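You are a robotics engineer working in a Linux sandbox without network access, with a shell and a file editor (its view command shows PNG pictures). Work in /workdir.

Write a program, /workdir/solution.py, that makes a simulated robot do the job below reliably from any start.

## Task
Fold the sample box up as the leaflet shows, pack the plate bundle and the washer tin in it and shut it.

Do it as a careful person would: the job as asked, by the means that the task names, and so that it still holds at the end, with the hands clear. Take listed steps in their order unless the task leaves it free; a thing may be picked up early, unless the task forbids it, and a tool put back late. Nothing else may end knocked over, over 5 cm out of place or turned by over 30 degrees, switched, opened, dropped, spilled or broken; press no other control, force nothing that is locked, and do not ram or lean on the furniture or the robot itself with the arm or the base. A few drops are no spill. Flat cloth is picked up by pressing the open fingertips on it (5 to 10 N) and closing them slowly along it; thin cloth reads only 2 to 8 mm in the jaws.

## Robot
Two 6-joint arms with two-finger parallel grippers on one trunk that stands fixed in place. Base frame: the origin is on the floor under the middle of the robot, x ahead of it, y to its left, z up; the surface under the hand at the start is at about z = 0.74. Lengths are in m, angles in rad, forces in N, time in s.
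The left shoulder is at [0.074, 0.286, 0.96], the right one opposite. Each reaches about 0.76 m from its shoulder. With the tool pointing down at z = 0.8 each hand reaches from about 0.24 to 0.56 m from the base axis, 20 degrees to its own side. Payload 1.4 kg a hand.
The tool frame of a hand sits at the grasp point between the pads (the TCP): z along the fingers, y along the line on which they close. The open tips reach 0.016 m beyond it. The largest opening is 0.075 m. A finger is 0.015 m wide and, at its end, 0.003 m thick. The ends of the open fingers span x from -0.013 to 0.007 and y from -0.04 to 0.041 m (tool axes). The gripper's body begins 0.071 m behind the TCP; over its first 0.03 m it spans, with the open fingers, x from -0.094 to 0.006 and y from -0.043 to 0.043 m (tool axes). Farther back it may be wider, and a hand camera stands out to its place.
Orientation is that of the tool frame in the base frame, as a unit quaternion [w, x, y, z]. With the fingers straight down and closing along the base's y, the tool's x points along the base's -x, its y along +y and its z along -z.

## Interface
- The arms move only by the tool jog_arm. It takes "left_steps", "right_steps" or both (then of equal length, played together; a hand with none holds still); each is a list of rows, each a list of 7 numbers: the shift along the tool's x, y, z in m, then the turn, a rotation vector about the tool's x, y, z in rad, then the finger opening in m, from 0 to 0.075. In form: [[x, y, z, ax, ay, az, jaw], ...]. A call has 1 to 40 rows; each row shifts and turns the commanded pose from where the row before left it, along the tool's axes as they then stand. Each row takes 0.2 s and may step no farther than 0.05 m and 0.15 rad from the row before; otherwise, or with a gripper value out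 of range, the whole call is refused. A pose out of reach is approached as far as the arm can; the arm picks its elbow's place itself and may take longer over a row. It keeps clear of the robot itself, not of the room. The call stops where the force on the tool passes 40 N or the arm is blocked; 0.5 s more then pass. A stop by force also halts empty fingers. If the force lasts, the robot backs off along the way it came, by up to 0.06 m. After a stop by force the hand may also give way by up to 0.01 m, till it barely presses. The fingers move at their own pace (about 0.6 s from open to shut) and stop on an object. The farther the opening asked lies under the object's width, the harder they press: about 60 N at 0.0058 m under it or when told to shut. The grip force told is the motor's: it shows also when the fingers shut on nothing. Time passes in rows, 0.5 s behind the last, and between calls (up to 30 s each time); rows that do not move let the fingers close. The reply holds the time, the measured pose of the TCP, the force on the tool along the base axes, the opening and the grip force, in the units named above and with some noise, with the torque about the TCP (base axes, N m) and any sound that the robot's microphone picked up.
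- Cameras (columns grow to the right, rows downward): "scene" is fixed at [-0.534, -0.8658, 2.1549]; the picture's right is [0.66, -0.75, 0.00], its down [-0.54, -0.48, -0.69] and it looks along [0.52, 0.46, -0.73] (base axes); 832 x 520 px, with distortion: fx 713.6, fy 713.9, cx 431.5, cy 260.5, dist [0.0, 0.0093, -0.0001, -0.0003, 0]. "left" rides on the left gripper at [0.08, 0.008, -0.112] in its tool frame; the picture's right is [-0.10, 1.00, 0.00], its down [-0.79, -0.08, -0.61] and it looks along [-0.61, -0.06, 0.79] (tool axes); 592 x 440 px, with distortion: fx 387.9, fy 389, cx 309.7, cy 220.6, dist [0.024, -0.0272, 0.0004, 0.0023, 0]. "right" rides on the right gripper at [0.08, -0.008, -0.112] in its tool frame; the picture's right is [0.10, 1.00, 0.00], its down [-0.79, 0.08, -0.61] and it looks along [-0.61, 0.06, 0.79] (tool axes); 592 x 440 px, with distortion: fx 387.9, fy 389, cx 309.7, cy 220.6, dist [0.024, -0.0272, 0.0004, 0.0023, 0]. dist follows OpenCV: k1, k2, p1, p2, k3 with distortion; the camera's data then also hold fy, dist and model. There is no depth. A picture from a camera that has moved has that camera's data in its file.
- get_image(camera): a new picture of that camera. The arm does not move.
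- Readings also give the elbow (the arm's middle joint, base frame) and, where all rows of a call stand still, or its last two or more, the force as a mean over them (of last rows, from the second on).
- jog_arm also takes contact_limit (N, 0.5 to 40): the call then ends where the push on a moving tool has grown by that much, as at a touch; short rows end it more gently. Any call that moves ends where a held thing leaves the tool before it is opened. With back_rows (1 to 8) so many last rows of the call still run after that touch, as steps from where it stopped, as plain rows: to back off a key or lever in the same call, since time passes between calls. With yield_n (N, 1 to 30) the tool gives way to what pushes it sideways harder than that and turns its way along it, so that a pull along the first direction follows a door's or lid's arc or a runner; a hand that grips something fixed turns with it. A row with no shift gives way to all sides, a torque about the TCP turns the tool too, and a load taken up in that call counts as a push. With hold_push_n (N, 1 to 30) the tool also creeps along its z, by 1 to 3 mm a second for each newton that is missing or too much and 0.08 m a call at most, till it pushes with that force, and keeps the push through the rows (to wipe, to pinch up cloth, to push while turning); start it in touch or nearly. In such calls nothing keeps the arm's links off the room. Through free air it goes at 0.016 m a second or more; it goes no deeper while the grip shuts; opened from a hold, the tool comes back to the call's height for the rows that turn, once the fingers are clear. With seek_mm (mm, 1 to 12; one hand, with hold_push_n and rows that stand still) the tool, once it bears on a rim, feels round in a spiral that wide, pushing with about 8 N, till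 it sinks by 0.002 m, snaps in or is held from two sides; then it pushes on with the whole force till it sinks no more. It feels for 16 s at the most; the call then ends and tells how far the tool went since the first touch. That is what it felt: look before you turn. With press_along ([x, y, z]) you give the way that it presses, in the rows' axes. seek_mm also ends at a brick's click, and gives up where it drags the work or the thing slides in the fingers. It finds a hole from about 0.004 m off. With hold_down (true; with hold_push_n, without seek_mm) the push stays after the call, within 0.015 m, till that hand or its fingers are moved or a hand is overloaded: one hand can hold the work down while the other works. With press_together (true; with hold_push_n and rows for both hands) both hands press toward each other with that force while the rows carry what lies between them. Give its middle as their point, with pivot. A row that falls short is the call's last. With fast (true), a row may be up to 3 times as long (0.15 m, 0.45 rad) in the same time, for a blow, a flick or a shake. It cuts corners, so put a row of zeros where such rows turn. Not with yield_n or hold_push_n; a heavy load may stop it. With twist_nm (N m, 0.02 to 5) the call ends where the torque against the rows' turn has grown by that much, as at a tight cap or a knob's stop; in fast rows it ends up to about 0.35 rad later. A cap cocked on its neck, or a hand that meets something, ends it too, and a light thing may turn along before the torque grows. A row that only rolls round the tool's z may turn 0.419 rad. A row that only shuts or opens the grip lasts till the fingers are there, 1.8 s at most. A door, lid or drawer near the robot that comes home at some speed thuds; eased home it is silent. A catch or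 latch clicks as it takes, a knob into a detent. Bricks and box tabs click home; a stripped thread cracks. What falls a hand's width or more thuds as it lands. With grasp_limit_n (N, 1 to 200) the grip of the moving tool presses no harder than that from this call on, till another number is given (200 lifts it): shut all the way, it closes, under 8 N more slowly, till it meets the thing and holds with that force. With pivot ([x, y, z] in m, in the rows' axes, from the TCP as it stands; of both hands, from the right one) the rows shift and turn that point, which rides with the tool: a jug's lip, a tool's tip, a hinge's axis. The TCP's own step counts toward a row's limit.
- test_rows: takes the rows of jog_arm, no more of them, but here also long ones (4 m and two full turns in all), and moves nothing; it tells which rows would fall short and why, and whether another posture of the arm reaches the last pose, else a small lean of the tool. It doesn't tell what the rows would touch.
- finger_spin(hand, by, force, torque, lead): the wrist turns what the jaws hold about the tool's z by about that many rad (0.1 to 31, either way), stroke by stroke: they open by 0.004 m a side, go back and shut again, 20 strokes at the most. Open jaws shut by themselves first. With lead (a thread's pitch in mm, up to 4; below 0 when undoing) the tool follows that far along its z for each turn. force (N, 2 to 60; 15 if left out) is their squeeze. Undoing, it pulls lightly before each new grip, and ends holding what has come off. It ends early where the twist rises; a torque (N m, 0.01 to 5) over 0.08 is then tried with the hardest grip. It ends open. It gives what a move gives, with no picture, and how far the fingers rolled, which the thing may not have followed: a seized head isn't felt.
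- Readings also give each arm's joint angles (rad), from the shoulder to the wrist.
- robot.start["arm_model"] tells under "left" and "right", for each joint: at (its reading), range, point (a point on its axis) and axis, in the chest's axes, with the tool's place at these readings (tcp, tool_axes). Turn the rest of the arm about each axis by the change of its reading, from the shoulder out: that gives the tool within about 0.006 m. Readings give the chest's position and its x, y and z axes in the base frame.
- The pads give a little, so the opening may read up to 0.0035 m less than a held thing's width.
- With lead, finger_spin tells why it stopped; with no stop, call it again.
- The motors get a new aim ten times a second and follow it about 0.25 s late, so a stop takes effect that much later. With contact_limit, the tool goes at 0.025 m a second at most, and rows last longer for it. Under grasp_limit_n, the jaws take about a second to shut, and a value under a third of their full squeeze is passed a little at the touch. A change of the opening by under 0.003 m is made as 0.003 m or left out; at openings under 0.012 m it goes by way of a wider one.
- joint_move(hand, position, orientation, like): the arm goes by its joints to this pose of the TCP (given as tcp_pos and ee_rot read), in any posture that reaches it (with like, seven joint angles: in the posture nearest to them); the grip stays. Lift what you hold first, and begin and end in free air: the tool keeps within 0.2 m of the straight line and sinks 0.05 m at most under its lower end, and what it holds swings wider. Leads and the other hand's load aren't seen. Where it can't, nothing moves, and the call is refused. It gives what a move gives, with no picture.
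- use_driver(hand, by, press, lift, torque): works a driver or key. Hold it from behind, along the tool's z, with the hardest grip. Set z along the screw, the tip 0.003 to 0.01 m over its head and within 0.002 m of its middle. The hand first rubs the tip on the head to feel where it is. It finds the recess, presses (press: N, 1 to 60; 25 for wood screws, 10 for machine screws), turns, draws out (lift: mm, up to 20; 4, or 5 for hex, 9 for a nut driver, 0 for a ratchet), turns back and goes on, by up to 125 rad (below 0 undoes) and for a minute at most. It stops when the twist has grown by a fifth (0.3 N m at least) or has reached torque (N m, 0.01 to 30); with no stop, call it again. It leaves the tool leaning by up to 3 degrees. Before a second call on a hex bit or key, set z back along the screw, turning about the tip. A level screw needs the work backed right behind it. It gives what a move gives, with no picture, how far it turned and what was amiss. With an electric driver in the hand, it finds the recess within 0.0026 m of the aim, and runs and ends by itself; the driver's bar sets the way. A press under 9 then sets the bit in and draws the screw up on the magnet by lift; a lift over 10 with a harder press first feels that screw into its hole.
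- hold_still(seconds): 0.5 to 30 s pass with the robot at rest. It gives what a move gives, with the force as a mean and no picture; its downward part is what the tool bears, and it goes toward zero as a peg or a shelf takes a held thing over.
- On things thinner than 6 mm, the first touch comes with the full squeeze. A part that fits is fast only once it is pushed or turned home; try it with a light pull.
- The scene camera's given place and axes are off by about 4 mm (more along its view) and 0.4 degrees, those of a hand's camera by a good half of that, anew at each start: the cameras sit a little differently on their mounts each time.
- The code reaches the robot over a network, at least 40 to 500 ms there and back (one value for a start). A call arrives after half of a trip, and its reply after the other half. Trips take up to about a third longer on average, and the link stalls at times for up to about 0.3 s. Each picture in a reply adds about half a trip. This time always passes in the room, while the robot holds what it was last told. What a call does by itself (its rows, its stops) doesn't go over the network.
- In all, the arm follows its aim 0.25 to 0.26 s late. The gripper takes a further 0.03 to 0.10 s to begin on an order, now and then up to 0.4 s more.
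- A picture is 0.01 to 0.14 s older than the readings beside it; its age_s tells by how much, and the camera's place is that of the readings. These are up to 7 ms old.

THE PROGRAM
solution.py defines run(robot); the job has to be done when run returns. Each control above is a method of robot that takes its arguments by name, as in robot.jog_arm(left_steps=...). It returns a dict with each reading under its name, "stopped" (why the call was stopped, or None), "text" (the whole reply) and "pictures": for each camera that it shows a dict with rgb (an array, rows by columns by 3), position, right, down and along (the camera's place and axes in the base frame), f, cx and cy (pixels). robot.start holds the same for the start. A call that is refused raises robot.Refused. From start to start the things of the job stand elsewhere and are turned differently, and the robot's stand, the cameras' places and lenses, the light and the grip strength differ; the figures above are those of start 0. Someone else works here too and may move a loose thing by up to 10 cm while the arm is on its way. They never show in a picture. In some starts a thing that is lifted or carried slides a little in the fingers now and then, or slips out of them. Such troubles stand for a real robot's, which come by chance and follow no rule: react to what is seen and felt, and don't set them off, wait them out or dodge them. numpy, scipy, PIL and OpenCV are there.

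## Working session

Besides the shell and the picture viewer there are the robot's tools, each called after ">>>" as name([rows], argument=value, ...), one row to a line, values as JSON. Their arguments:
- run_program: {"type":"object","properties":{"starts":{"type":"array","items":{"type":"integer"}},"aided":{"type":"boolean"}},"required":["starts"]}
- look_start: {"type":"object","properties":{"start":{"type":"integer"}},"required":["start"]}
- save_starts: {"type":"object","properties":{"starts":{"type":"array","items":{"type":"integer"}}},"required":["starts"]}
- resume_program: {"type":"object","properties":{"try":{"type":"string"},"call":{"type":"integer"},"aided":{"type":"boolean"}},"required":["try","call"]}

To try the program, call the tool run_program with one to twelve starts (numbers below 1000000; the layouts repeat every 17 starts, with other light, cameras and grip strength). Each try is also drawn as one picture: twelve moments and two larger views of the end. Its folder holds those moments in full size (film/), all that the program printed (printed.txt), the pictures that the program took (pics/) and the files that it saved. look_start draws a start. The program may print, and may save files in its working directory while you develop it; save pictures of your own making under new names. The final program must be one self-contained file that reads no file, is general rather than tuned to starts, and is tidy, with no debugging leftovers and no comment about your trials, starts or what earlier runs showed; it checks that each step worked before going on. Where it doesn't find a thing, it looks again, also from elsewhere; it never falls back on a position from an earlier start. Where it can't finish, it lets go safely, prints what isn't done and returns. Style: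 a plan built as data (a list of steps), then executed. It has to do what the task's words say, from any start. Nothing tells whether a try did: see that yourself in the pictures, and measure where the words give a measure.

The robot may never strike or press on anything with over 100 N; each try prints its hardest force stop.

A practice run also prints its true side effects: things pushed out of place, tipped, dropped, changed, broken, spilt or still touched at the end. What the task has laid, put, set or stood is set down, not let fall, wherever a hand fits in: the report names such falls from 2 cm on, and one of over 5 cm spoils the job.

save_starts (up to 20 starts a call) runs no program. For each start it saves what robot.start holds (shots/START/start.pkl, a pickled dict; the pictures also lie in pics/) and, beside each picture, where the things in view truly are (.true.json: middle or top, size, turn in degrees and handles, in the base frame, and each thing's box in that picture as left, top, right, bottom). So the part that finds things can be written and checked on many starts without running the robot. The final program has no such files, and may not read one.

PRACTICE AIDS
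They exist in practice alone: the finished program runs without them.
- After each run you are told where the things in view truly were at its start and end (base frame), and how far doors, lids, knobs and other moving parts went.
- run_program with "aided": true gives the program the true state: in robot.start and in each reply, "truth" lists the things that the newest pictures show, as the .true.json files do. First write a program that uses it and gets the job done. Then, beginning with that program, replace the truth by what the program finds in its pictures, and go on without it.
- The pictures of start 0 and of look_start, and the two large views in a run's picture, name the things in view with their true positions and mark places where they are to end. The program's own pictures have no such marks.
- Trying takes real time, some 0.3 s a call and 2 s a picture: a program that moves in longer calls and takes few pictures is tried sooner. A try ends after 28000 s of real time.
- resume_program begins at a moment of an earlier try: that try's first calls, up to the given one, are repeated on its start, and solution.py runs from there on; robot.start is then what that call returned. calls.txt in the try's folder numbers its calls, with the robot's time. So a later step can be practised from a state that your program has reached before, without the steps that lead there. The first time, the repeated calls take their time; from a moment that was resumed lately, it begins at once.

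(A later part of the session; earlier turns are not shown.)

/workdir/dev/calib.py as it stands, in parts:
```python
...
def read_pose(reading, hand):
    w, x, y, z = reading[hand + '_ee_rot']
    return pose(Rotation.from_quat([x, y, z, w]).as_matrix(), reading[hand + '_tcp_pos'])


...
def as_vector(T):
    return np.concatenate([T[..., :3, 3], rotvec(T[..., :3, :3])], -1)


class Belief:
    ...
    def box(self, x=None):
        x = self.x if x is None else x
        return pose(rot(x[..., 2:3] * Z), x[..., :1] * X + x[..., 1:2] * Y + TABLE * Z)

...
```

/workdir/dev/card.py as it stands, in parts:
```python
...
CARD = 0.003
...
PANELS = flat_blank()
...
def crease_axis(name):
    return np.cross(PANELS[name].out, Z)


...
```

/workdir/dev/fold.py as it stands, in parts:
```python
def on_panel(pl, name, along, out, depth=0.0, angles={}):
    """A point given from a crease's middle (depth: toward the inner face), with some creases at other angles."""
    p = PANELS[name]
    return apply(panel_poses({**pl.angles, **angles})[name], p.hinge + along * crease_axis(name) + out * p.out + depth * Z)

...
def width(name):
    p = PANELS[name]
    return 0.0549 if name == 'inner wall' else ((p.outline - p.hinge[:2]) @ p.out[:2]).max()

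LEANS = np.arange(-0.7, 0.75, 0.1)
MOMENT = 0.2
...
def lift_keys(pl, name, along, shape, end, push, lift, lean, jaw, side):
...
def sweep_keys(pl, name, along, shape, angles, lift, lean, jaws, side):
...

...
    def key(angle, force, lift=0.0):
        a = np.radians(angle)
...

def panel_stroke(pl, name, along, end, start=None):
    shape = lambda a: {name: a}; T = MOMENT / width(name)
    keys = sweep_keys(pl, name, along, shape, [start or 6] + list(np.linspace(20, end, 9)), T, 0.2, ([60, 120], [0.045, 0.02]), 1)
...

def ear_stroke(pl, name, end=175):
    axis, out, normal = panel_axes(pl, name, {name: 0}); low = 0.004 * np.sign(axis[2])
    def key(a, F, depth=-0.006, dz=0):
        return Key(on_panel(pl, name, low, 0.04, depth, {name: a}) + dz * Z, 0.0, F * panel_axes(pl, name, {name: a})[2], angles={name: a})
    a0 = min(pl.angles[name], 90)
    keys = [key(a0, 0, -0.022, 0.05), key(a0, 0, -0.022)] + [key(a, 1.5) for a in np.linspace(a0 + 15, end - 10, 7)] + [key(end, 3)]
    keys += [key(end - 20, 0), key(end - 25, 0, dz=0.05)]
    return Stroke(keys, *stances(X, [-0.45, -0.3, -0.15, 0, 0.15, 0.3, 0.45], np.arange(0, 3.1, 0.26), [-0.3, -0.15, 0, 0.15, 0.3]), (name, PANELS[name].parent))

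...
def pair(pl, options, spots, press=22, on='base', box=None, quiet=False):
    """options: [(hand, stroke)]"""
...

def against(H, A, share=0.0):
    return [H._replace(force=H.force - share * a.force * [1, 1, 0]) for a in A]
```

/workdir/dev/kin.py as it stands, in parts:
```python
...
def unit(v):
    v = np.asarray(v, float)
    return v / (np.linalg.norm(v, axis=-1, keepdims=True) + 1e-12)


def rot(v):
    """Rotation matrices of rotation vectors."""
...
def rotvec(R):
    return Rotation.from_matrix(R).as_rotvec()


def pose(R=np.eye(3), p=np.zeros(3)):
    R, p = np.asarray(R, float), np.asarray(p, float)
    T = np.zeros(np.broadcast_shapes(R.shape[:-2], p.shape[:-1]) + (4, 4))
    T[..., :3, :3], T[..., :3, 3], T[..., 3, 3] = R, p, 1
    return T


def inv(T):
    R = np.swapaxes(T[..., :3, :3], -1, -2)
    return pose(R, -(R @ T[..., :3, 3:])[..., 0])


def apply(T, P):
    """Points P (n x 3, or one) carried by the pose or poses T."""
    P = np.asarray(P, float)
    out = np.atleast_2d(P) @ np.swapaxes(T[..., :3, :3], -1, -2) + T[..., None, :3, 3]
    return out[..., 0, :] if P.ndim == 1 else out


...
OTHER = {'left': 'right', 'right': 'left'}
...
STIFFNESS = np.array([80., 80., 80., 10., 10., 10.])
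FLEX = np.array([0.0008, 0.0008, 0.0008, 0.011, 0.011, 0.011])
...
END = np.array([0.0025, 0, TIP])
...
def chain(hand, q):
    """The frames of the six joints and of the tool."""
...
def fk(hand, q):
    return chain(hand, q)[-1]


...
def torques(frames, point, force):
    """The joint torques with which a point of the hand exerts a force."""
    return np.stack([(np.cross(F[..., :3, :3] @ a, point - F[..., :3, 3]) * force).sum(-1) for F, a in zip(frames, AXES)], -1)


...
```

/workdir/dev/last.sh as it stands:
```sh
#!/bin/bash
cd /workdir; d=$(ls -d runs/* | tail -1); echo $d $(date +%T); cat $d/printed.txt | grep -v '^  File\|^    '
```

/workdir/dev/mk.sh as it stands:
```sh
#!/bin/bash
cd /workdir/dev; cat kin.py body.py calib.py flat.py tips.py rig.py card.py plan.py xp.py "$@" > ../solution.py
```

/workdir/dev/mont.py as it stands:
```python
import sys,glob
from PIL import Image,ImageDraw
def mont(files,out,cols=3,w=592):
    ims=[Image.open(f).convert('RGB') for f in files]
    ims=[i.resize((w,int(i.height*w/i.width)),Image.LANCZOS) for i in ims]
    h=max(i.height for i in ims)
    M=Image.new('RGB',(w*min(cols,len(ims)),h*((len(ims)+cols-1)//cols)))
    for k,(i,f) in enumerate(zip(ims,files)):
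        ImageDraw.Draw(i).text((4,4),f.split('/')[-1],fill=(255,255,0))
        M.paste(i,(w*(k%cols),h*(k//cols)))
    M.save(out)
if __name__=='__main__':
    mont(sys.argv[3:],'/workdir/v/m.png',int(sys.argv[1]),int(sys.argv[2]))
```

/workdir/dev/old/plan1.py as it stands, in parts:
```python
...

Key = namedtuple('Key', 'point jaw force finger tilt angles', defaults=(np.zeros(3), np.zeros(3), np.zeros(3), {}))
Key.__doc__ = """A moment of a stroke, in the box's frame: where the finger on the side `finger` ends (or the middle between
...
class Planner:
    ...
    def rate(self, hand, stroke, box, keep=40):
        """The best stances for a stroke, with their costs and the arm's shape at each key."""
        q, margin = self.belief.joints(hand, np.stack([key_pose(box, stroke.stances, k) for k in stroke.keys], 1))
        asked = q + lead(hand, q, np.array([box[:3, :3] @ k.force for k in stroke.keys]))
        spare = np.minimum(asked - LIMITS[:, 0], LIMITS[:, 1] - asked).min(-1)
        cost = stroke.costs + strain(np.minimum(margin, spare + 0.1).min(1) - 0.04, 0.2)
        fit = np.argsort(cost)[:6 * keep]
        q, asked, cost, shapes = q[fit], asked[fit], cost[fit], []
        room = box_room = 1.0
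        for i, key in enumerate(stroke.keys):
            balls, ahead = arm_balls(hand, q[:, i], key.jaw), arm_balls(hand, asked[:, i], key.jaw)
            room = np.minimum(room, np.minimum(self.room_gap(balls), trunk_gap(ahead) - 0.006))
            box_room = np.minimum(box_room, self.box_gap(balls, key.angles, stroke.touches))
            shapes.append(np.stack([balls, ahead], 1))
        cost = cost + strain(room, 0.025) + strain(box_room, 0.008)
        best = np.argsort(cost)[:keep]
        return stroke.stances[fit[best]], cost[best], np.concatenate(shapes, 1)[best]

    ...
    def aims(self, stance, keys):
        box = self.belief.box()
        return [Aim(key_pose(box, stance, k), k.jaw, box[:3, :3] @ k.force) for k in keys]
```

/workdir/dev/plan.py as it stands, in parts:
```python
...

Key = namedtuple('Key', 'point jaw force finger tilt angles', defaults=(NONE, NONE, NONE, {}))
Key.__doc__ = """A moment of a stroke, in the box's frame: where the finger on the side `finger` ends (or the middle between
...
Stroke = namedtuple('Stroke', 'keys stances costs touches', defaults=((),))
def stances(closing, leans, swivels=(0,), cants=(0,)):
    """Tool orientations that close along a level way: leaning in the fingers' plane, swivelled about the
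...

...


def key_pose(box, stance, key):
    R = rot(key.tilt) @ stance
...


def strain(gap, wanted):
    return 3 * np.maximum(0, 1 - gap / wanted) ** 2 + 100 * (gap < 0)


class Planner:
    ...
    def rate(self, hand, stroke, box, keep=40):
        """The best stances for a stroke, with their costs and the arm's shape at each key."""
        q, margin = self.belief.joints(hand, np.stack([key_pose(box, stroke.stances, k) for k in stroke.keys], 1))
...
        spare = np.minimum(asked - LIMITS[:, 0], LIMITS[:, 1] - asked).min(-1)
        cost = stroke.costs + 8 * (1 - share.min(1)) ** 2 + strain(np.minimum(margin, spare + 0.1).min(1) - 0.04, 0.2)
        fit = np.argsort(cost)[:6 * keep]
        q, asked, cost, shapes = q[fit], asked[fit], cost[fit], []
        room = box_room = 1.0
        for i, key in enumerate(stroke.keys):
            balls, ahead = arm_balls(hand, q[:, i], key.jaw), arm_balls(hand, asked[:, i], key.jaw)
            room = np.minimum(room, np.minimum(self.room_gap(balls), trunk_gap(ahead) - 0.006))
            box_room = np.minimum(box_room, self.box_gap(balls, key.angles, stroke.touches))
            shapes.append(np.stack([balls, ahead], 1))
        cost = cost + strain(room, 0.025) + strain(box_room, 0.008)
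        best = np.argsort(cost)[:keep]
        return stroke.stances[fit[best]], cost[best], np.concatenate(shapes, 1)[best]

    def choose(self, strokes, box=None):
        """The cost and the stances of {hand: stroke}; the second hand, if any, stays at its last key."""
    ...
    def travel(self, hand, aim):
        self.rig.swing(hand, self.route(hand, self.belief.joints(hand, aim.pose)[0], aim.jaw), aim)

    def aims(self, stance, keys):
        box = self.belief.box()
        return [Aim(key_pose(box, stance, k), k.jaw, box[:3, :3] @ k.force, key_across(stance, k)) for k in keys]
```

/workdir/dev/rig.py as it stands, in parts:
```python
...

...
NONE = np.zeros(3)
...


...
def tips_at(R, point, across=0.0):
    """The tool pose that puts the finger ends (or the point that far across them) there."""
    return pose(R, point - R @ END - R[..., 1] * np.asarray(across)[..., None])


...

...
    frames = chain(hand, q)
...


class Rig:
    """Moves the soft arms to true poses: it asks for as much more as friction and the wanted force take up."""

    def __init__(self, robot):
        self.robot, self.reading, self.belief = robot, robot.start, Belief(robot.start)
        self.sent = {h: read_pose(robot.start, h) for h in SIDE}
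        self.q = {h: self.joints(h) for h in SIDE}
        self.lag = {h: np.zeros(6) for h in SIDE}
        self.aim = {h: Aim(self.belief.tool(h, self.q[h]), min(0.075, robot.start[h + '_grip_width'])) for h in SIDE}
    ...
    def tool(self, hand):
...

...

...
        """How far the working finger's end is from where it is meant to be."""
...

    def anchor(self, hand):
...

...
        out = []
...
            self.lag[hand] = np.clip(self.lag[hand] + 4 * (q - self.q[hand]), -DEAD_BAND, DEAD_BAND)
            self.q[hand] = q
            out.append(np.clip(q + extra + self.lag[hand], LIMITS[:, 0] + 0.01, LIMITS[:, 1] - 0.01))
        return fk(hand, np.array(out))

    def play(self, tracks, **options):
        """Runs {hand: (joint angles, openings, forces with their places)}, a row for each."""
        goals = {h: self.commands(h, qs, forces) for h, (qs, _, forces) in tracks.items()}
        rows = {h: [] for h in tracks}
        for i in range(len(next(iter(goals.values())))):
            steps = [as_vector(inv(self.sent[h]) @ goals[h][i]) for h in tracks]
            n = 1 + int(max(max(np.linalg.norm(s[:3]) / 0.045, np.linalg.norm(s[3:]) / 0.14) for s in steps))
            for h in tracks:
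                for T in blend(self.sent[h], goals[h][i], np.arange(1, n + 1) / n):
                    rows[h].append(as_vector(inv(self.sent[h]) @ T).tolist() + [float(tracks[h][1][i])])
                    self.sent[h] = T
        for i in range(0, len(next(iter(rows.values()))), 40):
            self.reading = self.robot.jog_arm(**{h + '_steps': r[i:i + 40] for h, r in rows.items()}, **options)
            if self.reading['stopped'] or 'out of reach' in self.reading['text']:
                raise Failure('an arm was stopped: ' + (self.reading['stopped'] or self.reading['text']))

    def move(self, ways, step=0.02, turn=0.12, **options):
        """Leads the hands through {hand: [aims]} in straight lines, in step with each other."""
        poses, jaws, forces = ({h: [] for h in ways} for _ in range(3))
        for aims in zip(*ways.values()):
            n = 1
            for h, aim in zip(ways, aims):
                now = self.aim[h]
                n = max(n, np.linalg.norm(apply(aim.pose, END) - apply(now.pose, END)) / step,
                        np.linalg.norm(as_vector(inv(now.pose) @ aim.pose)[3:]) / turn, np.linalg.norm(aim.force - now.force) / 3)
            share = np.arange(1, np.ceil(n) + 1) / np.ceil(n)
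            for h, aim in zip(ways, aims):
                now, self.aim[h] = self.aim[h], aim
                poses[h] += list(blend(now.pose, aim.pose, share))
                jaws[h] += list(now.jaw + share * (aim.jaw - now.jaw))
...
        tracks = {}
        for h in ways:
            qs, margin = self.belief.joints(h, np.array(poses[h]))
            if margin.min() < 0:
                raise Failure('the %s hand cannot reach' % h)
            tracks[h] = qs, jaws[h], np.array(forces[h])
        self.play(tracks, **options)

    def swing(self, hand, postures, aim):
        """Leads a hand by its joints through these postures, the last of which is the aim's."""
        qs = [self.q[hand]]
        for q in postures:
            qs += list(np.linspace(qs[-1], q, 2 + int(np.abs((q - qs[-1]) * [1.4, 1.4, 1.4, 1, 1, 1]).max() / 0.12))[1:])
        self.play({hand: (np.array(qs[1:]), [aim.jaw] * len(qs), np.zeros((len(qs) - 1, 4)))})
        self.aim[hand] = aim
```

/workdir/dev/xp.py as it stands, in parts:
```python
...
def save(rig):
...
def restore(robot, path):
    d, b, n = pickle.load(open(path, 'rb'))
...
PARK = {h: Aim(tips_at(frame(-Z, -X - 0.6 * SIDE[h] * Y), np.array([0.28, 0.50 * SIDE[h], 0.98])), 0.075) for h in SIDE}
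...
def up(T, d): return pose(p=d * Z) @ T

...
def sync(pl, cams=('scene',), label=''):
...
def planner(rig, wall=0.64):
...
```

```bash
cd /workdir/dev
python3 - <<'EOF'
import re
s=open('rig.py').read()
s=s.replace("""MOST_LEAD = 0.095
Aim = namedtuple('Aim', 'pose jaw force', defaults=(np.zeros(3),))
""","""MOST_LEAD = 0.1, 0.29
NONE = np.zeros(3)
Aim = namedtuple('Aim', 'pose jaw force across', defaults=(NONE, 0.0))
""")
a=s.index('def lead('); b=s.index('class Rig')
s=s[:a]+'''def lead(hand, q, force, across):
    """How far the joints must be asked beyond their places for a finger end to exert a force, and what share
    of the force they can be asked for."""
    frames = chain(hand, q)
    point = apply(frames[6], END) + frames[6][..., :3, 1] * np.asarray(across)[..., None]
    extra = torques(frames, point, force) * (1 / STIFFNESS + FLEX)
    change = fk(hand, q + extra) - frames[6]
    far, turned = np.linalg.norm(change[..., :3, 3], axis=-1), np.linalg.norm(change[..., :3, :3], axis=(-1, -2)) / np.sqrt(2)
    share = 1 / np.maximum(1, np.maximum(far / MOST_LEAD[0], turned / MOST_LEAD[1]))
    return extra * share[..., None], share


'''+s[b:]
s=s.replace("""    def commands(self, hand, qs, forces):
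        out = []
        for q, extra in zip(qs, lead(hand, qs, forces)):""","""    def commands(self, hand, qs, loads):
        out = []
        for q, extra in zip(qs, lead(hand, qs, loads[:, :3], loads[:, 3])[0]):""")
s=s.replace("(joint angles, openings, forces)","(joint angles, openings, forces with their places)")
s=s.replace("forces[h] += list(now.force + share[:, None] * (aim.force - now.force))","forces[h] += list(np.linspace(np.r_[now.force, now.across], np.r_[aim.force, aim.across], len(share) + 1)[1:])")
s=s.replace("np.zeros((len(qs) - 1, 3))","np.zeros((len(qs) - 1, 4))")
s=s.replace("""    def tips(self, hand):
        return apply(self.tool(hand), END)
""","""    def tips(self, hand, across=0.0):
        return apply(self.tool(hand), END + across * Y)

    def miss(self, hand):
        \"\"\"How far the working finger's end is from where it is meant to be.\"\"\"
        aim = self.aim[hand]
        return self.tips(hand, aim.across) - apply(aim.pose, END + aim.across * Y)
""")
open('rig.py','w').write(s)
s=open('plan.py').read()
s=s.replace("defaults=(np.zeros(3), np.zeros(3), np.zeros(3), {})","defaults=(NONE, NONE, NONE, {})")
s=s.replace("""def key_pose(box, stance, key):
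    R = rot(key.tilt) @ stance
    across = key.jaw / 2 * np.sign(stance[..., 1] @ key.finger)
    return box @ tips_at(R, key.point + 0.003 * np.abs(R[..., 2:, 0]) * Z, across)
""","""def key_across(stance, key):
    return key.jaw / 2 * np.sign(stance[..., 1] @ key.finger)


def key_pose(box, stance, key):
    R = rot(key.tilt) @ stance
    return box @ tips_at(R, key.point + 0.003 * np.abs(R[..., 2:, 0]) * Z, key_across(stance, key))
""")
s=s.replace("""        asked = q + lead(hand, q, np.array([box[:3, :3] @ k.force for k in stroke.keys]))
""","""        extra, share = lead(hand, q, np.array([box[:3, :3] @ k.force for k in stroke.keys]), 0.0)
        asked = q + extra
""")
s=s.replace("cost = stroke.costs + strain(","cost = stroke.costs + 8 * (1 - share.min(1)) ** 2 + strain(")
s=s.replace("box[:3, :3] @ k.force) for k in keys]","box[:3, :3] @ k.force, key_across(stance, k)) for k in keys]")
open('plan.py','w').write(s)
s=open('fold.py').read()
s=s.replace("NONE = np.zeros(3)\n","")
a=s.index('def panel_stroke'); b=s.index('def ear_stroke')
s=s[:a]+'''def pinch_keys(pl, name, along, end=30):
    p, L = PANELS[name], width(name); inner = min(0.07 - L, 0.02)
    foot = on_panel(pl, name, along, -inner, CARD / 2, {name: 0})
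    def key(angle, force, lift=0.0):
        a = np.radians(angle)
        return Key(foot + lift * Z, inner + L + 0.005, -force * Z, -p.out, (np.arctan2(L * np.sin(a), inner + L * np.cos(a)) - 0.075) * crease_axis(name), {name: angle})
    return [key(0, 0, 0.06), key(0, 0, 0.006), key(0, 8), key(0, 16), key(end / 2, 16), key(end, 16)]

def panel_stroke(pl, name, along, end, start=None):
    shape = lambda a: {name: a}; T = MOMENT / width(name)
    keys = sweep_keys(pl, name, along, shape, [start or 6] + list(np.linspace(20, end, 9)), T, 0.2, ([60, 120], [0.045, 0.02]), 1)
    first = pinch_keys(pl, name, along)
    return Stroke(first + keys[1:], *stances(PANELS[name].out, LEANS, (-0.1, 0, 0.1)), (name, PANELS[name].parent)), len(first)

'''+s[b:]
s=s.replace("def against(H, A, share=0.7)","def against(H, A, share=0.0)")
open('fold.py','w').write(s)
EOF
cat > ops.py <<'EOF'

def shifted(aims, d): return [a._replace(pose=pose(p=d) @ a.pose) for a in aims]

def touch_down(rig, h, aims, rest):
    """Sets the fingers down; returns the further aims, moved to the height that was felt."""
    rig.move({h: aims}, step=0.012); dz = rig.miss(h)[2]; print('  down %s %.1f' % (h[0], dz * 1000))
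    return shifted(rest, np.clip(dz, -0.004, 0.004) * Z)

def let_go(rig, o, H):
    rig.move({o: [H[1], H[0]]})

def where(rig, h, label=''):
    B = inv(rig.belief.box()); a = rig.aim[h]
    print('  %.0fs' % rig.reading['time'], label, h[0], 'aim', apply(B @ a.pose, END + a.across * Y) * 1000, 'miss', B[:3, :3] @ rig.miss(h) * 1000, 'F', B[:3, :3] @ rig.reading[h + '_contact_force'], 'w %.1f' % (rig.reading[h + '_grip_width'] * 1000), 'lag %.0fmm %.0fdeg' % tuple(np.linalg.norm(as_vector(inv(rig.sent[h]) @ read_pose(rig.reading, h)).reshape(2, 3), axis=1) * [1000, 57.3]))

def drag(pl, goal, spots={'left': (0, -0.06), 'right': (0, 0.22)}, N=9):
    rig = pl.rig; M = inv(rig.belief.box()) @ rig.belief.box(np.array(goal)); st = {}
    for h, p in spots.items():
        p = np.r_[p, CARD]; d = apply(M, p) - p; d = d * 1.15 + 0.003 * unit(d); t = rotvec(M[:3, :3])
        keys = [Key(p + 0.06 * Z, 0.05), Key(p + 0.004 * Z, 0.05), Key(p, 0.05, -N * Z)]
        keys += [Key(p + d * s, 0.05, -N * Z + 0.55 * N * unit(d) * f, tilt=t * s) for s, f in ((0, 1), (1, 1), (1, 0))] + [Key(p + d + z * Z, 0.05, tilt=t) for z in (0.004, 0.07)]
        st[h] = Stroke(keys, *stances(X, LEANS, np.arange(0, 3.1, 0.3)), ('base',))
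    cost, R = pl.choose(st); A = {h: pl.aims(R[h], st[h].keys) for h in st}; print('drag cost %.2f' % cost)
    for h in A: pl.travel(h, A[h][0])
    rig.move({h: A[h][1:3] for h in A}); rig.move({h: A[h][3:] for h in A}, step=0.008); sync(pl, ('scene',), 'dragged'); print('  left', (np.array(goal) - rig.belief.x[:3]) * [1000, 1000, 57.3])

def fold_panel(pl, h, name, along, end, spots, hold=8, probe=()):
    rig = pl.rig; print('---', name); flat = pl.angles[name] < 4
    st, n = panel_stroke(pl, name, along, end, None if flat else min(pl.angles[name], 15))
    h, o, st, A, H = pair(pl, [(h, st)], spots, on=PANELS[name].parent)
    pl.travel(h, A[0]); pl.travel(o, H[0]); rig.move({o: H[1:]}); where(rig, o, 'hold')
    if flat:
        P = touch_down(rig, h, A[1:3], A[3:n]); shut = [a._replace(jaw=0.0) for a in P]
        rig.move({h: P[:1]}); rig.move({h: shut[:1] * 5}, grasp_limit_n=12); where(rig, h, 'shut')
        rig.move({h: shut[1:]}, turn=0.05); where(rig, h, 'pinched'); sync(pl, (h,))
        rig.move({h: [P[-1], P[-1], A[2], A[1]]}, grasp_limit_n=200); sync(pl, (h,), 'lifted')
    else: rig.move({h: A[1:2]})
    A = touch_down(rig, h, A[n:n + 2], A); i = n + 2
    for j in [n + 2 + k for k in probe] + [len(A) - 1]:
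        rig.move({h: A[i:j + 1]}, step=0.007); where(rig, h); sync(pl, (h,), 'want %.0f' % st.keys[j].angles[name]); i = j + 1
    rig.robot.hold_still(seconds=hold); sync(pl, (h,), 'held')
    back = [a._replace(force=NONE) for a in A[-2:-4:-1]]
    rig.move({h: back + [back[-1]._replace(pose=up(back[-1].pose, 0.06))]}); let_go(rig, o, H); sync(pl, (h, 'scene'), 'free')

def fold_ear(pl, h, name, spot, on, hold=2):
    rig = pl.rig; print('---', name)
    h, o, st, A, H = pair(pl, [(h, ear_stroke(pl, name))], [(spot, 0)], 12, on)
    pl.travel(h, A[0]); pl.travel(o, H[0]); rig.move({o: H[1:]})
    rig.move({h: A[1:6]}, step=0.012); where(rig, h); sync(pl, (h,), 'want %.0f' % st.keys[5].angles[name])
    rig.move({h: A[6:-2]}, step=0.012); rig.robot.hold_still(seconds=hold); where(rig, h); sync(pl, (h,), 'held')
    rig.move({h: A[-2:]}); let_go(rig, o, H); sync(pl, (h, 'scene'), 'free')
EOF
cat > e21.py <<'EOF'
def run(robot):
    rig = restore(robot, '/workdir/runs/021_start11/state026.pkl'); pl = planner(rig, 0.66)
    drag(pl, (0.395, 0.09, rig.belief.x[2])); save(rig)
    fold_panel(pl, 'left', 'left side', -0.03, 142, [((0.01, 0.04, 0.003), 0)], probe=(0, 2, 5)); save(rig)
    fold_panel(pl, 'left', 'right side', 0.03, 142, [((-0.01, 0.04, 0.003), 0)], probe=(0, 2, 5)); save(rig)
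EOF
./mk.sh fold.py ops.py e21.py
```

```text
(no output)
```

>>> resume_program(try="021_start11", call=26, aided=true)

```text
start 11: the program ran to its end; ended at 202 s after 55 calls; force stops 0; side effects: none; picture: runs/029_start11/film.png
truly, at the start (base frame, m): sample box middle [0.434, 0.087, 0.741], turned -180.0 degrees; plate bundle middle [0.375, -0.301, 0.748], turned -54.0 degrees; sample box inside top [0.434, 0.085, 0.743], turned -180.0 degrees; washer tin middle [0.567, -0.323, 0.748], turned -119.0 degrees; folded work shirt middle [0.49, 0.546, 0.769], turned -89.0 degrees; sample box inner wall middle [0.434, 0.257, 0.741], turned to -0.0 degrees (shut 90.0, open 0.0); sample box right front ear middle [0.32, 0.194, 0.741], turned to -0.0 degrees (shut 90.0, open 0.0); folded work shirt middle [0.507, 0.551, 0.749], turned -91.0 degrees; sample box wall top middle [0.434, 0.227, 0.741], turned to -0.0 degrees (shut 90.0, open 0.0); sample box front wall middle [0.434, 0.196, 0.741], turned to -0.0 degrees (shut 90.0, open 0.0); top tool cabinet drawer middle [-0.1, -0.717, 0.872], slid to 0.0 (shut 0.0, open 0.375); sample box lid flap middle [0.435, -0.226, 0.741], turned to 0.0 degrees (shut 90.0, open 0.0); sample box right side middle [0.32, 0.087, 0.741], turned to -0.0 degrees (shut 90.0, open 0.0); sample box left front ear middle [0.548, 0.195, 0.741], turned to -0.0 degrees (shut 90.0, open 0.0); second tool cabinet drawer middle [-0.1, -0.717, 0.779], slid to 0.0 (shut 0.0, open 0.375); sample box right lid wing middle [0.331, -0.13, 0.741], turned to 0.0 degrees (shut 90.0, open 0.0)
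truly, at the end (base frame, m): sample box middle [0.411, 0.087, 0.741], turned 176.0 degrees; plate bundle middle [0.375, -0.301, 0.748], turned -54.0 degrees; sample box inside top [0.411, 0.085, 0.743], turned 176.0 degrees; washer tin middle [0.567, -0.323, 0.748], turned -119.0 degrees; sample box back wall middle [0.404, -0.023, 0.742], turned to 0.1 degrees (shut 90.0, open 0.0); sample box right side middle [0.298, 0.094, 0.749], turned to 15.0 degrees (shut 90.0, open 0.0); sample box right front ear middle [0.305, 0.201, 0.749], turned to 0.0 degrees (shut 90.0, open 0.0); sample box left side middle [0.525, 0.079, 0.742], turned to 0.1 degrees (shut 90.0, open 0.0); sample box front wall middle [0.418, 0.196, 0.742], turned to 0.4 degrees (shut 90.0, open 0.0); sample box left back ear middle [0.518, -0.028, 0.742], turned to 0.2 degrees (shut 90.0, open 0.0); sample box right back ear middle [0.291, -0.013, 0.749], turned to 0.1 degrees (shut 90.0, open 0.0); sample box wall top middle [0.42, 0.226, 0.742], turned to -0.0 degrees (shut 90.0, open 0.0); sample box inner wall middle [0.422, 0.257, 0.742], turned to -0.0 degrees (shut 90.0, open 0.0); sample box lid middle [0.397, -0.126, 0.742], turned to -0.2 degrees (shut 90.0, open 0.0); sample box left front ear middle [0.532, 0.186, 0.742], turned to 0.0 degrees (shut 90.0, open 0.0); sample box left lid wing middle [0.5, -0.136, 0.742], turned to 0.2 degrees (shut 90.0, open 0.0)
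truly, parts that move: sample box inner wall turns from 90 (shut) to 0 (open) degrees: -0 at the start, -0 to -0 on the way, -0 at the end; sample box right front ear turns from 90 (shut) to 0 (open) degrees: -0 at the start, -0 to -0 on the way, 0 at the end; sample box wall top turns from 90 (shut) to 0 (open) degrees: -0 at the start, -0 to -0 on the way, -0 at the end; sample box front wall turns from 90 (shut) to 0 (open) degrees: -0 at the start, -0 to 0.4 on the way, 0.4 at the end; top tool cabinet drawer slides from 0 (shut) to 375 (open) mm: 0 at the start, 0 to 0 on the way, 0 at the end; sample box lid flap turns from 90 (shut) to 0 (open) degrees: 0 at the start, 0 to 0.2 on the way, 0.2 at the end; sample box right side turns from 90 (shut) to 0 (open) degrees: -0 at the start, -0 to 34.8 on the way, 15 at the end; sample box left front ear turns from 90 (shut) to 0 (open) degrees: -0 at the start, -0 to -0 on the way, 0 at the end
.4  0.5]
== saved call 31
--- left side
pair left cost 0.61 [ 0.   0.5 -0.9] [0.  0.9 0.5] hold [10. 40.  3.] [ 0.2 -0.2 -1. ] [ 0.7 -0.7  0.3] time 0.8
  96s hold r aim [10.  40.   3.9] miss [2.7 0.4 1.9] F [ 0.9 -1.7 22. ] w 49.8 lag 98mm 14deg
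  down l 3.2
  106s shut l aim [-71.8 -30.    7.6] miss [-4.9 -1.8 -1.3] F [-1.1  0.1 14.7] w 49.1 lag 75mm 12deg
  110s pinched l aim [-71.8 -30.    7.6] miss [ 6.  -0.8 -7.6] F [-0.8  0.7 12.8] w 24.1 lag 76mm 14deg
  #39  {} moved [-0.  -0.1  0. ] tilt 0
  #41 lifted {} moved [-0.   0.1  0. ] tilt 0
  down l 2.7
  117s  l aim [-140.5  -29.9    4.1] miss [0.2 2.9 0.4] F [-6.4  0.8  3.1] w 44.9 lag 31mm 7deg
  #44 want 6 {} moved [-0.  0.  0.] tilt 0
  119s  l aim [-130.8  -29.9   27.7] miss [26.6  5.  -4. ] F [-0.5 -0.4  0.4] w 44.5 lag 7mm 0deg
  #46 want 35 {} moved [ 0.  0. -0.] tilt 0
  122s  l aim [-94.6 -29.9  47.2] miss [24.6  3.  -3.8] F [-2.1  0.7 -0.6] w 36.6 lag 4mm 0deg
  #48 want 81 {} moved [ 0. -0. -0.] tilt 0
  125s  l aim [-54.1 -29.9  32.9] miss [ 24.7  -6.8 -19.4] F [ 0.  -0.2 -0.2] w 19.6 lag 4mm 1deg
  #50 want 142 {} moved [ 0.  0. -0.] tilt 0
  #52 held {} moved [0. 0. 0.] tilt 0
  #56 free {} moved [ 0.  0. -0.] tilt 0
== saved call 56
--- right side
pair left cost 0.20 [ 0.   0.4 -0.9] [0.1 0.9 0.4] hold [-10.  40.   3.] [-0.2 -0.1 -1. ] [ 0.8  0.6 -0.2] time 3.0
  155s hold r aim [-10.   40.    3.6] miss [ 1.3  2.  -0.9] F [-0.4 -0.7 23.7] w 50.0 lag 94mm 12deg
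  down l 3.8
  165s shut l aim [ 71.8 -30.    8. ] miss [2.2 0.5 0.8] F [ 0.  -0.1 15.9] w 71.1 lag 64mm 15deg
  169s pinched l aim [ 71.8 -30.    8. ] miss [-11.3  -0.9  -6.4] F [-1.1  3.8 13.3] w 33.8 lag 49mm 12deg
  #64  {} moved [-0.   0.1 -0. ] tilt 0
  #66 lifted {} moved [ 0.  0. -0.] tilt 0
  down l -1.3
  176s  l aim [140.5 -29.9  -0.2] miss [ 6.1 -3.4 -1.2] F [ 8.6 -3.1  8.4] w 45.4 lag 35mm 6deg
  #69 want 6 {} moved [ 0.  -0.2 -0. ] tilt 0
  179s  l aim [130.8 -30.   23.4] miss [14.4 -3.7 -5.5] F [ 6.4  0.3 -2.9] w 45.6 lag 57mm 11deg
  #71 want 35 {'rs': 15.5} moved [ 0.1  0.  -0. ] tilt 0
  182s  l aim [ 94.7 -30.   42.9] miss [43.1 -5.  -8.9] F [ 9.9 -0.6  1.1] w 36.9 lag 69mm 14deg
  #73 want 81 {'rs': 34.8} moved [ 1.  -0.1 -0.3] tilt 0
  185s  l aim [ 55.4 -29.8  28.6] miss [77.5 -9.8 -2.6] F [10.5 -0.5  4.1] w 20.6 lag 83mm 18deg
  #75 want 142 {'rs': 23.1} moved [ 8.8 -0.7 -2.8] tilt 0
  #77 held {'rs': 22.6} moved [ 1.2 -0.  -0.4] tilt 0
  #81 free {'rs': 15.0} moved [-0.1 -0.  -0. ] tilt 0
== saved call 81
```

```bash
/workdir/dev/last.sh | head -32
```

```text
runs/029_start11 22:52:54
drag cost 0.00
  #31 dragged {} moved [-34.    0.4  -0.5] tilt 0
  left [-2.8  1.4  0.5]
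== saved call 31
--- left side
pair left cost 0.61 [ 0.   0.5 -0.9] [0.  0.9 0.5] hold [10. 40.  3.] [ 0.2 -0.2 -1. ] [ 0.7 -0.7  0.3] time 0.8
  96s hold r aim [10.  40.   3.9] miss [2.7 0.4 1.9] F [ 0.9 -1.7 22. ] w 49.8 lag 98mm 14deg
  down l 3.2
  106s shut l aim [-71.8 -30.    7.6] miss [-4.9 -1.8 -1.3] F [-1.1  0.1 14.7] w 49.1 lag 75mm 12deg
  110s pinched l aim [-71.8 -30.    7.6] miss [ 6.  -0.8 -7.6] F [-0.8  0.7 12.8] w 24.1 lag 76mm 14deg
  #39  {} moved [-0.  -0.1  0. ] tilt 0
  #41 lifted {} moved [-0.   0.1  0. ] tilt 0
  down l 2.7
  117s  l aim [-140.5  -29.9    4.1] miss [0.2 2.9 0.4] F [-6.4  0.8  3.1] w 44.9 lag 31mm 7deg
  #44 want 6 {} moved [-0.  0.  0.] tilt 0
  119s  l aim [-130.8  -29.9   27.7] miss [26.6  5.  -4. ] F [-0.5 -0.4  0.4] w 44.5 lag 7mm 0deg
  #46 want 35 {} moved [ 0.  0. -0.] tilt 0
  122s  l aim [-94.6 -29.9  47.2] miss [24.6  3.  -3.8] F [-2.1  0.7 -0.6] w 36.6 lag 4mm 0deg
  #48 want 81 {} moved [ 0. -0. -0.] tilt 0
  125s  l aim [-54.1 -29.9  32.9] miss [ 24.7  -6.8 -19.4] F [ 0.  -0.2 -0.2] w 19.6 lag 4mm 1deg
  #50 want 142 {} moved [ 0.  0. -0.] tilt 0
  #52 held {} moved [0. 0. 0.] tilt 0
  #56 free {} moved [ 0.  0. -0.] tilt 0
== saved call 56
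--- right side
pair left cost 0.20 [ 0.   0.4 -0.9] [0.1 0.9 0.4] hold [-10.  40.   3.] [-0.2 -0.1 -1. ] [ 0.8  0.6 -0.2] time 3.0
  155s hold r aim [-10.   40.    3.6] miss [ 1.3  2.  -0.9] F [-0.4 -0.7 23.7] w 50.0 lag 94mm 12deg
  down l 3.8
  165s shut l aim [ 71.8 -30.    8. ] miss [2.2 0.5 0.8] F [ 0.  -0.1 15.9] w 71.1 lag 64mm 15deg
  169s pinched l aim [ 71.8 -30.    8. ] miss [-11.3  -0.9  -6.4] F [-1.1  3.8 13.3] w 33.8 lag 49mm 12deg
  #64  {} moved [-0.   0.1 -0. ] tilt 0
```

```bash
cd /workdir; ls runs/029_start11/pics/*left.png | tr '\n' ' '; f=($(ls runs/029_start11/pics/*left.png)); python3 dev/mont.py 3 592 ${f[1]} ${f[3]} ${f[9]} ${f[11]} ${f[13]} ${f[14]}
```

```text
runs/029_start11/pics/056_left.png runs/029_start11/pics/059_left.png runs/029_start11/pics/062_left.png runs/029_start11/pics/065_left.png runs/029_start11/pics/067_left.png runs/029_start11/pics/069_left.png runs/029_start11/pics/072_left.png runs/029_start11/pics/075_left.png runs/029_start11/pics/086_left.png runs/029_start11/pics/088_left.png runs/029_start11/pics/092_left.png runs/029_start11/pics/094_left.png runs/029_start11/pics/096_left.png runs/029_start11/pics/099_left.png runs/029_start11/pics/101_left.png runs/029_start11/pics/105_left.png 
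```

View /workdir/v/m.png

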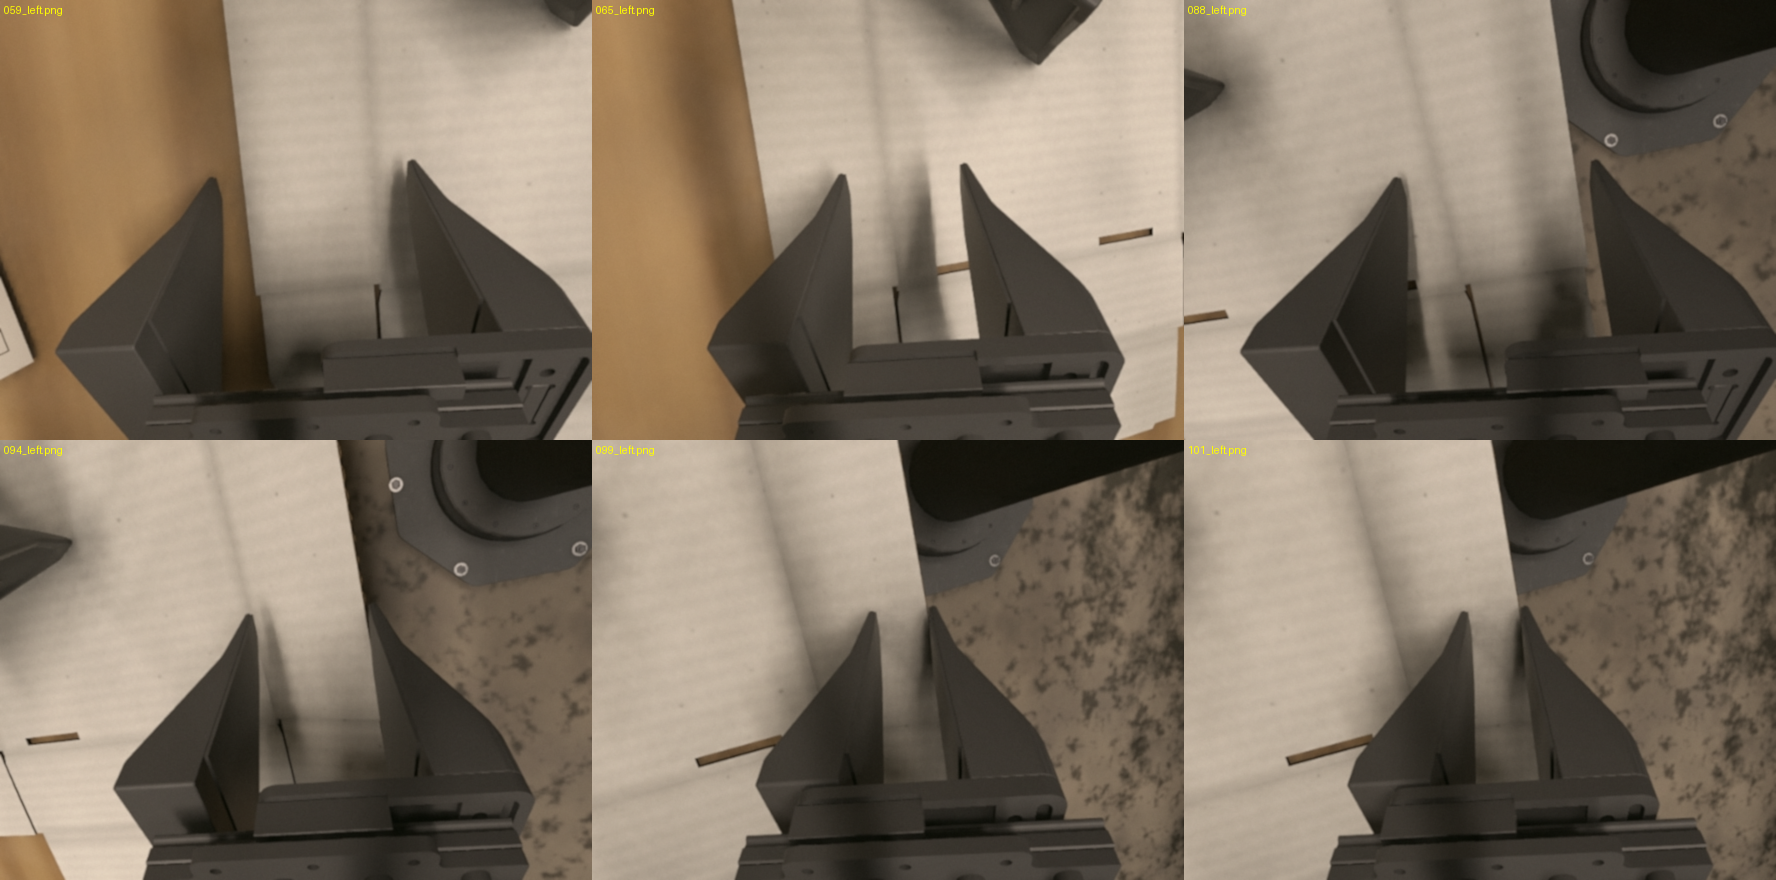

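```bash
cd /workdir/dev
cat > e22.py <<'EOF'
def trial(pl, h, name, along, spot, lean, cant, push, held):
    rig = pl.rig; out = PANELS[name].out
    keys = lift_keys(pl, name, along, lambda a: {name: a}, 13, push, 3.3, cant, 0.045, 1)
    keys[2] = keys[2]._replace(force=-3 * Z); keys[3] = keys[3]._replace(force=-2 * Z - push * out)
    st = Stroke(keys, *stances(out, [lean], (-0.1, 0, 0.1)), (name, PANELS[name].parent))
    if not held:
        try: h, o, st, A, H = pair(pl, [(h, st)], [(spot, 0)], on=PANELS[name].parent)
        except Failure: return
        pl.travel(h, A[0]); pl.travel(o, H[0]); rig.move({o: H[1:]})
    else:
        cost, R = pl.choose({h: st}); H = held
        if cost > 100: print('--- skip', lean); return held
        A = pl.aims(R[h], keys); pl.travel(h, A[0])
    print('---', name, lean, cant, push)
    A = touch_down(rig, h, A[1:3], A)
    rig.move({h: A[3:4]}, step=0.005); where(rig, h, 'edge')
    rig.move({h: A[4:-2]}, step=0.005); where(rig, h, 'up'); sync(pl, (h,)); pl.angles[name] = 0
    rig.move({h: A[-2:] + A[:1]}); return H
def run(robot):
    rig = restore(robot, '/workdir/runs/029_start11/state031.pkl'); pl = planner(rig, 0.66)
    for h, name, al, spot, leans in (('left', 'left side', -0.03, (0.01, 0.04, 0.003), (0.4, 0.55, -0.4, -0.55)), ('right', 'flap', 0.0, (0, 0.18, 0.003), (0, 0.25, 0.4, 0.55, -0.25, -0.5))):
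        H = None
        for lean in leans: H = trial(pl, h, name, al, spot, lean, 0.15, 8.5, H)
        let_go(rig, OTHER[h], H); pl.travel(h, PARK[h])
EOF
./mk.sh fold.py ops.py e22.py
```

```text
(no output)
```

>>> resume_program(try="029_start11", call=31, aided=true)

```text
start 11: the program crashed; ended at 141 s after 22 calls; force stops 1, the hardest at 40 N; side effects: none; picture: runs/030_start11/film.png
truly, at the start (base frame, m): sample box middle [0.434, 0.087, 0.741], turned -180.0 degrees; plate bundle middle [0.375, -0.301, 0.748], turned -54.0 degrees; sample box inside top [0.434, 0.085, 0.743], turned -180.0 degrees; washer tin middle [0.567, -0.323, 0.748], turned -119.0 degrees; folded work shirt middle [0.49, 0.546, 0.769], turned -89.0 degrees; sample box inner wall middle [0.434, 0.257, 0.741], turned to -0.0 degrees (shut 90.0, open 0.0); sample box right front ear middle [0.32, 0.194, 0.741], turned to -0.0 degrees (shut 90.0, open 0.0); folded work shirt middle [0.507, 0.551, 0.749], turned -91.0 degrees; sample box wall top middle [0.434, 0.227, 0.741], turned to -0.0 degrees (shut 90.0, open 0.0); sample box front wall middle [0.434, 0.196, 0.741], turned to -0.0 degrees (shut 90.0, open 0.0); top tool cabinet drawer middle [-0.1, -0.717, 0.872], slid to 0.0 (shut 0.0, open 0.375); sample box lid flap middle [0.435, -0.226, 0.741], turned to 0.0 degrees (shut 90.0, open 0.0); sample box right side middle [0.32, 0.087, 0.741], turned to -0.0 degrees (shut 90.0, open 0.0); sample box left front ear middle [0.548, 0.195, 0.741], turned to -0.0 degrees (shut 90.0, open 0.0); second tool cabinet drawer middle [-0.1, -0.717, 0.779], slid to 0.0 (shut 0.0, open 0.375); sample box right lid wing middle [0.331, -0.13, 0.741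], turned to 0.0 degrees (shut 90.0, open 0.0)
truly, at the end (base frame, m): sample box middle [0.4, 0.088, 0.741], turned 180.0 degrees; plate bundle middle [0.375, -0.301, 0.748], turned -54.0 degrees; sample box inside top [0.4, 0.086, 0.743], turned 180.0 degrees; washer tin middle [0.567, -0.323, 0.748], turned -119.0 degrees; sample box left side middle [0.515, 0.087, 0.742], turned to 0.3 degrees (shut 90.0, open 0.0); sample box back wall middle [0.4, -0.021, 0.742], turned to 0.1 degrees (shut 90.0, open 0.0); sample box left front ear middle [0.515, 0.195, 0.742], turned to 0.0 degrees (shut 90.0, open 0.0); sample box right side middle [0.286, 0.088, 0.742], turned to 0.1 degrees (shut 90.0, open 0.0); sample box right back ear middle [0.286, -0.019, 0.742], turned to 0.2 degrees (shut 90.0, open 0.0); sample box left back ear middle [0.514, -0.02, 0.742], turned to 0.1 degrees (shut 90.0, open 0.0); sample box front wall middle [0.401, 0.197, 0.742], turned to 0.1 degrees (shut 90.0, open 0.0); sample box wall top middle [0.401, 0.228, 0.742], turned to -0.0 degrees (shut 90.0, open 0.0); sample box lid middle [0.399, -0.125, 0.742], turned to -0.1 degrees (shut 90.0, open 0.0); sample box right front ear middle [0.287, 0.196, 0.742], turned to 0.0 degrees (shut 90.0, open 0.0); sample box inner wall middle [0.401, 0.258, 0.742], turned to -0.0 degrees (shut 90.0, open 0.0); sample box right lid wing middle [0.296, -0.128, 0.742], turned to 0.2 degrees (shut 90.0, open 0.0)
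truly, parts that move: sample box inner wall turns from 90 (shut) to 0 (open) degrees: -0 at the start, -0 to -0 on the way, -0 at the end; sample box right front ear turns from 90 (shut) to 0 (open) degrees: -0 at the start, -0 to -0 on the way, 0 at the end; sample box wall top turns from 90 (shut) to 0 (open) degrees: -0 at the start, -0 to -0 on the way, -0 at the end; sample box front wall turns from 90 (shut) to 0 (open) degrees: -0 at the start, -0 to 0.1 on the way, 0.1 at the end; top tool cabinet drawer slides from 0 (shut) to 375 (open) mm: 0 at the start, 0 to 0 on the way, 0 at the end; sample box lid flap turns from 90 (shut) to 0 (open) degrees: 0 at the start, 0 to 0.2 on the way, 0.2 at the end; sample box right side turns from 90 (shut) to 0 (open) degrees: -0 at the start, -0 to 0.1 on the way, 0.1 at the end; sample box left front ear turns from 90 (shut) to 0 (open) degrees: -0 at the start, -0 to -0 on the way, 0 at the end
pair left cost 0.08 [ 0.   0.4 -0.9] [0.  0.9 0.4] hold [10. 40.  3.] [ 0. -0. -1.] [-0.9  0.4 -0. ] time 0.2
--- left side 0.4 0.15 8.5
  down l 1.8
  105s edge l aim [-141.8  -30.     2.9] miss [1.3 2.2 0.1] F [-5.9 -0.1 -0.2] w 45.7 lag 61mm 15deg
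  106s up l aim [-140.7  -30.    15.4] miss [1.4 1.6 0.3] F [-6.3 -0.3 -0.6] w 45.7 lag 56mm 14deg
  #38  {'ls': 14.1} moved [-0.   0.1  0. ] tilt 0
--- left side 0.55 0.15 8.5
  down l 2.7
  115s edge l aim [-141.8  -30.     4.3] miss [1.4 4.2 0.9] F [-10.    0.8   2.2] w 45.7 lag 57mm 13deg
  116s up l aim [-140.7  -30.    16.8] miss [ 1.2  4.1 -1.2] F [-9.1 -0.4 -1.8] w 45.7 lag 50mm 12deg
  #44  {'ls': 11.4} moved [-0.2  0.   0. ] tilt 0
--- left side -0.4 0.15 8.5
  down l -1.0
  132s edge l aim [-141.8  -30.     0.1] miss [-1.1  0.2  1.5] F [-9.9 -0.6  1. ] w 45.6 lag 65mm 15deg
  134s up l aim [-140.7  -30.    12.6] miss [-2.1 -0.6 -1.1] F [-11.8  -0.3  -1.5] w 45.7 lag 66mm 16deg
  #50  {'ls': 10.4} moved [-0.2  0.   0.1] tilt 0
--- left side -0.55 0.15 8.5
Traceback (most recent call last):
  File "solution.py", line 999, in run
    for lean in leans: H = trial(pl, h, name, al, spot, lean, 0.15, 8.5, H)
                           ~~~~~^^^^^^^^^^^^^^^^^^^^^^^^^^^^^^^^^^^^^^^^^^^
  File "solution.py", line 991, in trial
    A = touch_down(rig, h, A[1:3], A)
  File "solution.py", line 931, in touch_down
    rig.move({h: aims}, step=0.012); dz = rig.miss(h)[2]; print('  down %s %.1f' % (h[0], dz * 1000))
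    ~~~~~~~~^^^^^^^^^^^^^^^^^^^^^^^
  File "solution.py", line 518, in move
    self.play(tracks, **options)
    ~~~~~~~~~^^^^^^^^^^^^^^^^^^^
  File "solution.py", line 495, in play
    raise Failure('an arm was stopped: ' + (self.reading['stopped'] or self.reading['text']))
<run_path>.Failure: an arm was stopped: stopped in row 7 (left hand): the force on the tool passed its limit at 40 N (the readings are from after the stop); the commanded pose is now the measured one
```

```bash
/workdir/dev/last.sh
```

```text
runs/030_start11 22:55:15
pair left cost 0.08 [ 0.   0.4 -0.9] [0.  0.9 0.4] hold [10. 40.  3.] [ 0. -0. -1.] [-0.9  0.4 -0. ] time 0.2
--- left side 0.4 0.15 8.5
  down l 1.8
  105s edge l aim [-141.8  -30.     2.9] miss [1.3 2.2 0.1] F [-5.9 -0.1 -0.2] w 45.7 lag 61mm 15deg
  106s up l aim [-140.7  -30.    15.4] miss [1.4 1.6 0.3] F [-6.3 -0.3 -0.6] w 45.7 lag 56mm 14deg
  #38  {'ls': 14.1} moved [-0.   0.1  0. ] tilt 0
--- left side 0.55 0.15 8.5
  down l 2.7
  115s edge l aim [-141.8  -30.     4.3] miss [1.4 4.2 0.9] F [-10.    0.8   2.2] w 45.7 lag 57mm 13deg
  116s up l aim [-140.7  -30.    16.8] miss [ 1.2  4.1 -1.2] F [-9.1 -0.4 -1.8] w 45.7 lag 50mm 12deg
  #44  {'ls': 11.4} moved [-0.2  0.   0. ] tilt 0
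--- left side -0.4 0.15 8.5
  down l -1.0
  132s edge l aim [-141.8  -30.     0.1] miss [-1.1  0.2  1.5] F [-9.9 -0.6  1. ] w 45.6 lag 65mm 15deg
  134s up l aim [-140.7  -30.    12.6] miss [-2.1 -0.6 -1.1] F [-11.8  -0.3  -1.5] w 45.7 lag 66mm 16deg
  #50  {'ls': 10.4} moved [-0.2  0.   0.1] tilt 0
--- left side -0.55 0.15 8.5
Traceback (most recent call last):
<run_path>.Failure: an arm was stopped: stopped in row 7 (left hand): the force on the tool passed its limit at 40 N (the readings are from after the stop); the commanded pose is now the measured one
```

```bash
cd /workdir; tail -4 runs/030_start11/calls.txt | cut -c1-400; ls runs/030_start11/film; python3 dev/mont.py 2 800 $(ls runs/030_start11/film/* | tail -2)
```

```text
50 134.2 s get_image
51 137.1 s jog_arm
52 138.6 s jog_arm
53 141.2 s jog_arm
00_63s.png
01_71s.png
02_77s.png
03_82s.png
04_83s.png
05_89s.png
06_103s.png
07_110s.png
08_117s.png
09_128s.png
10_137s.png
11_141s.png
```

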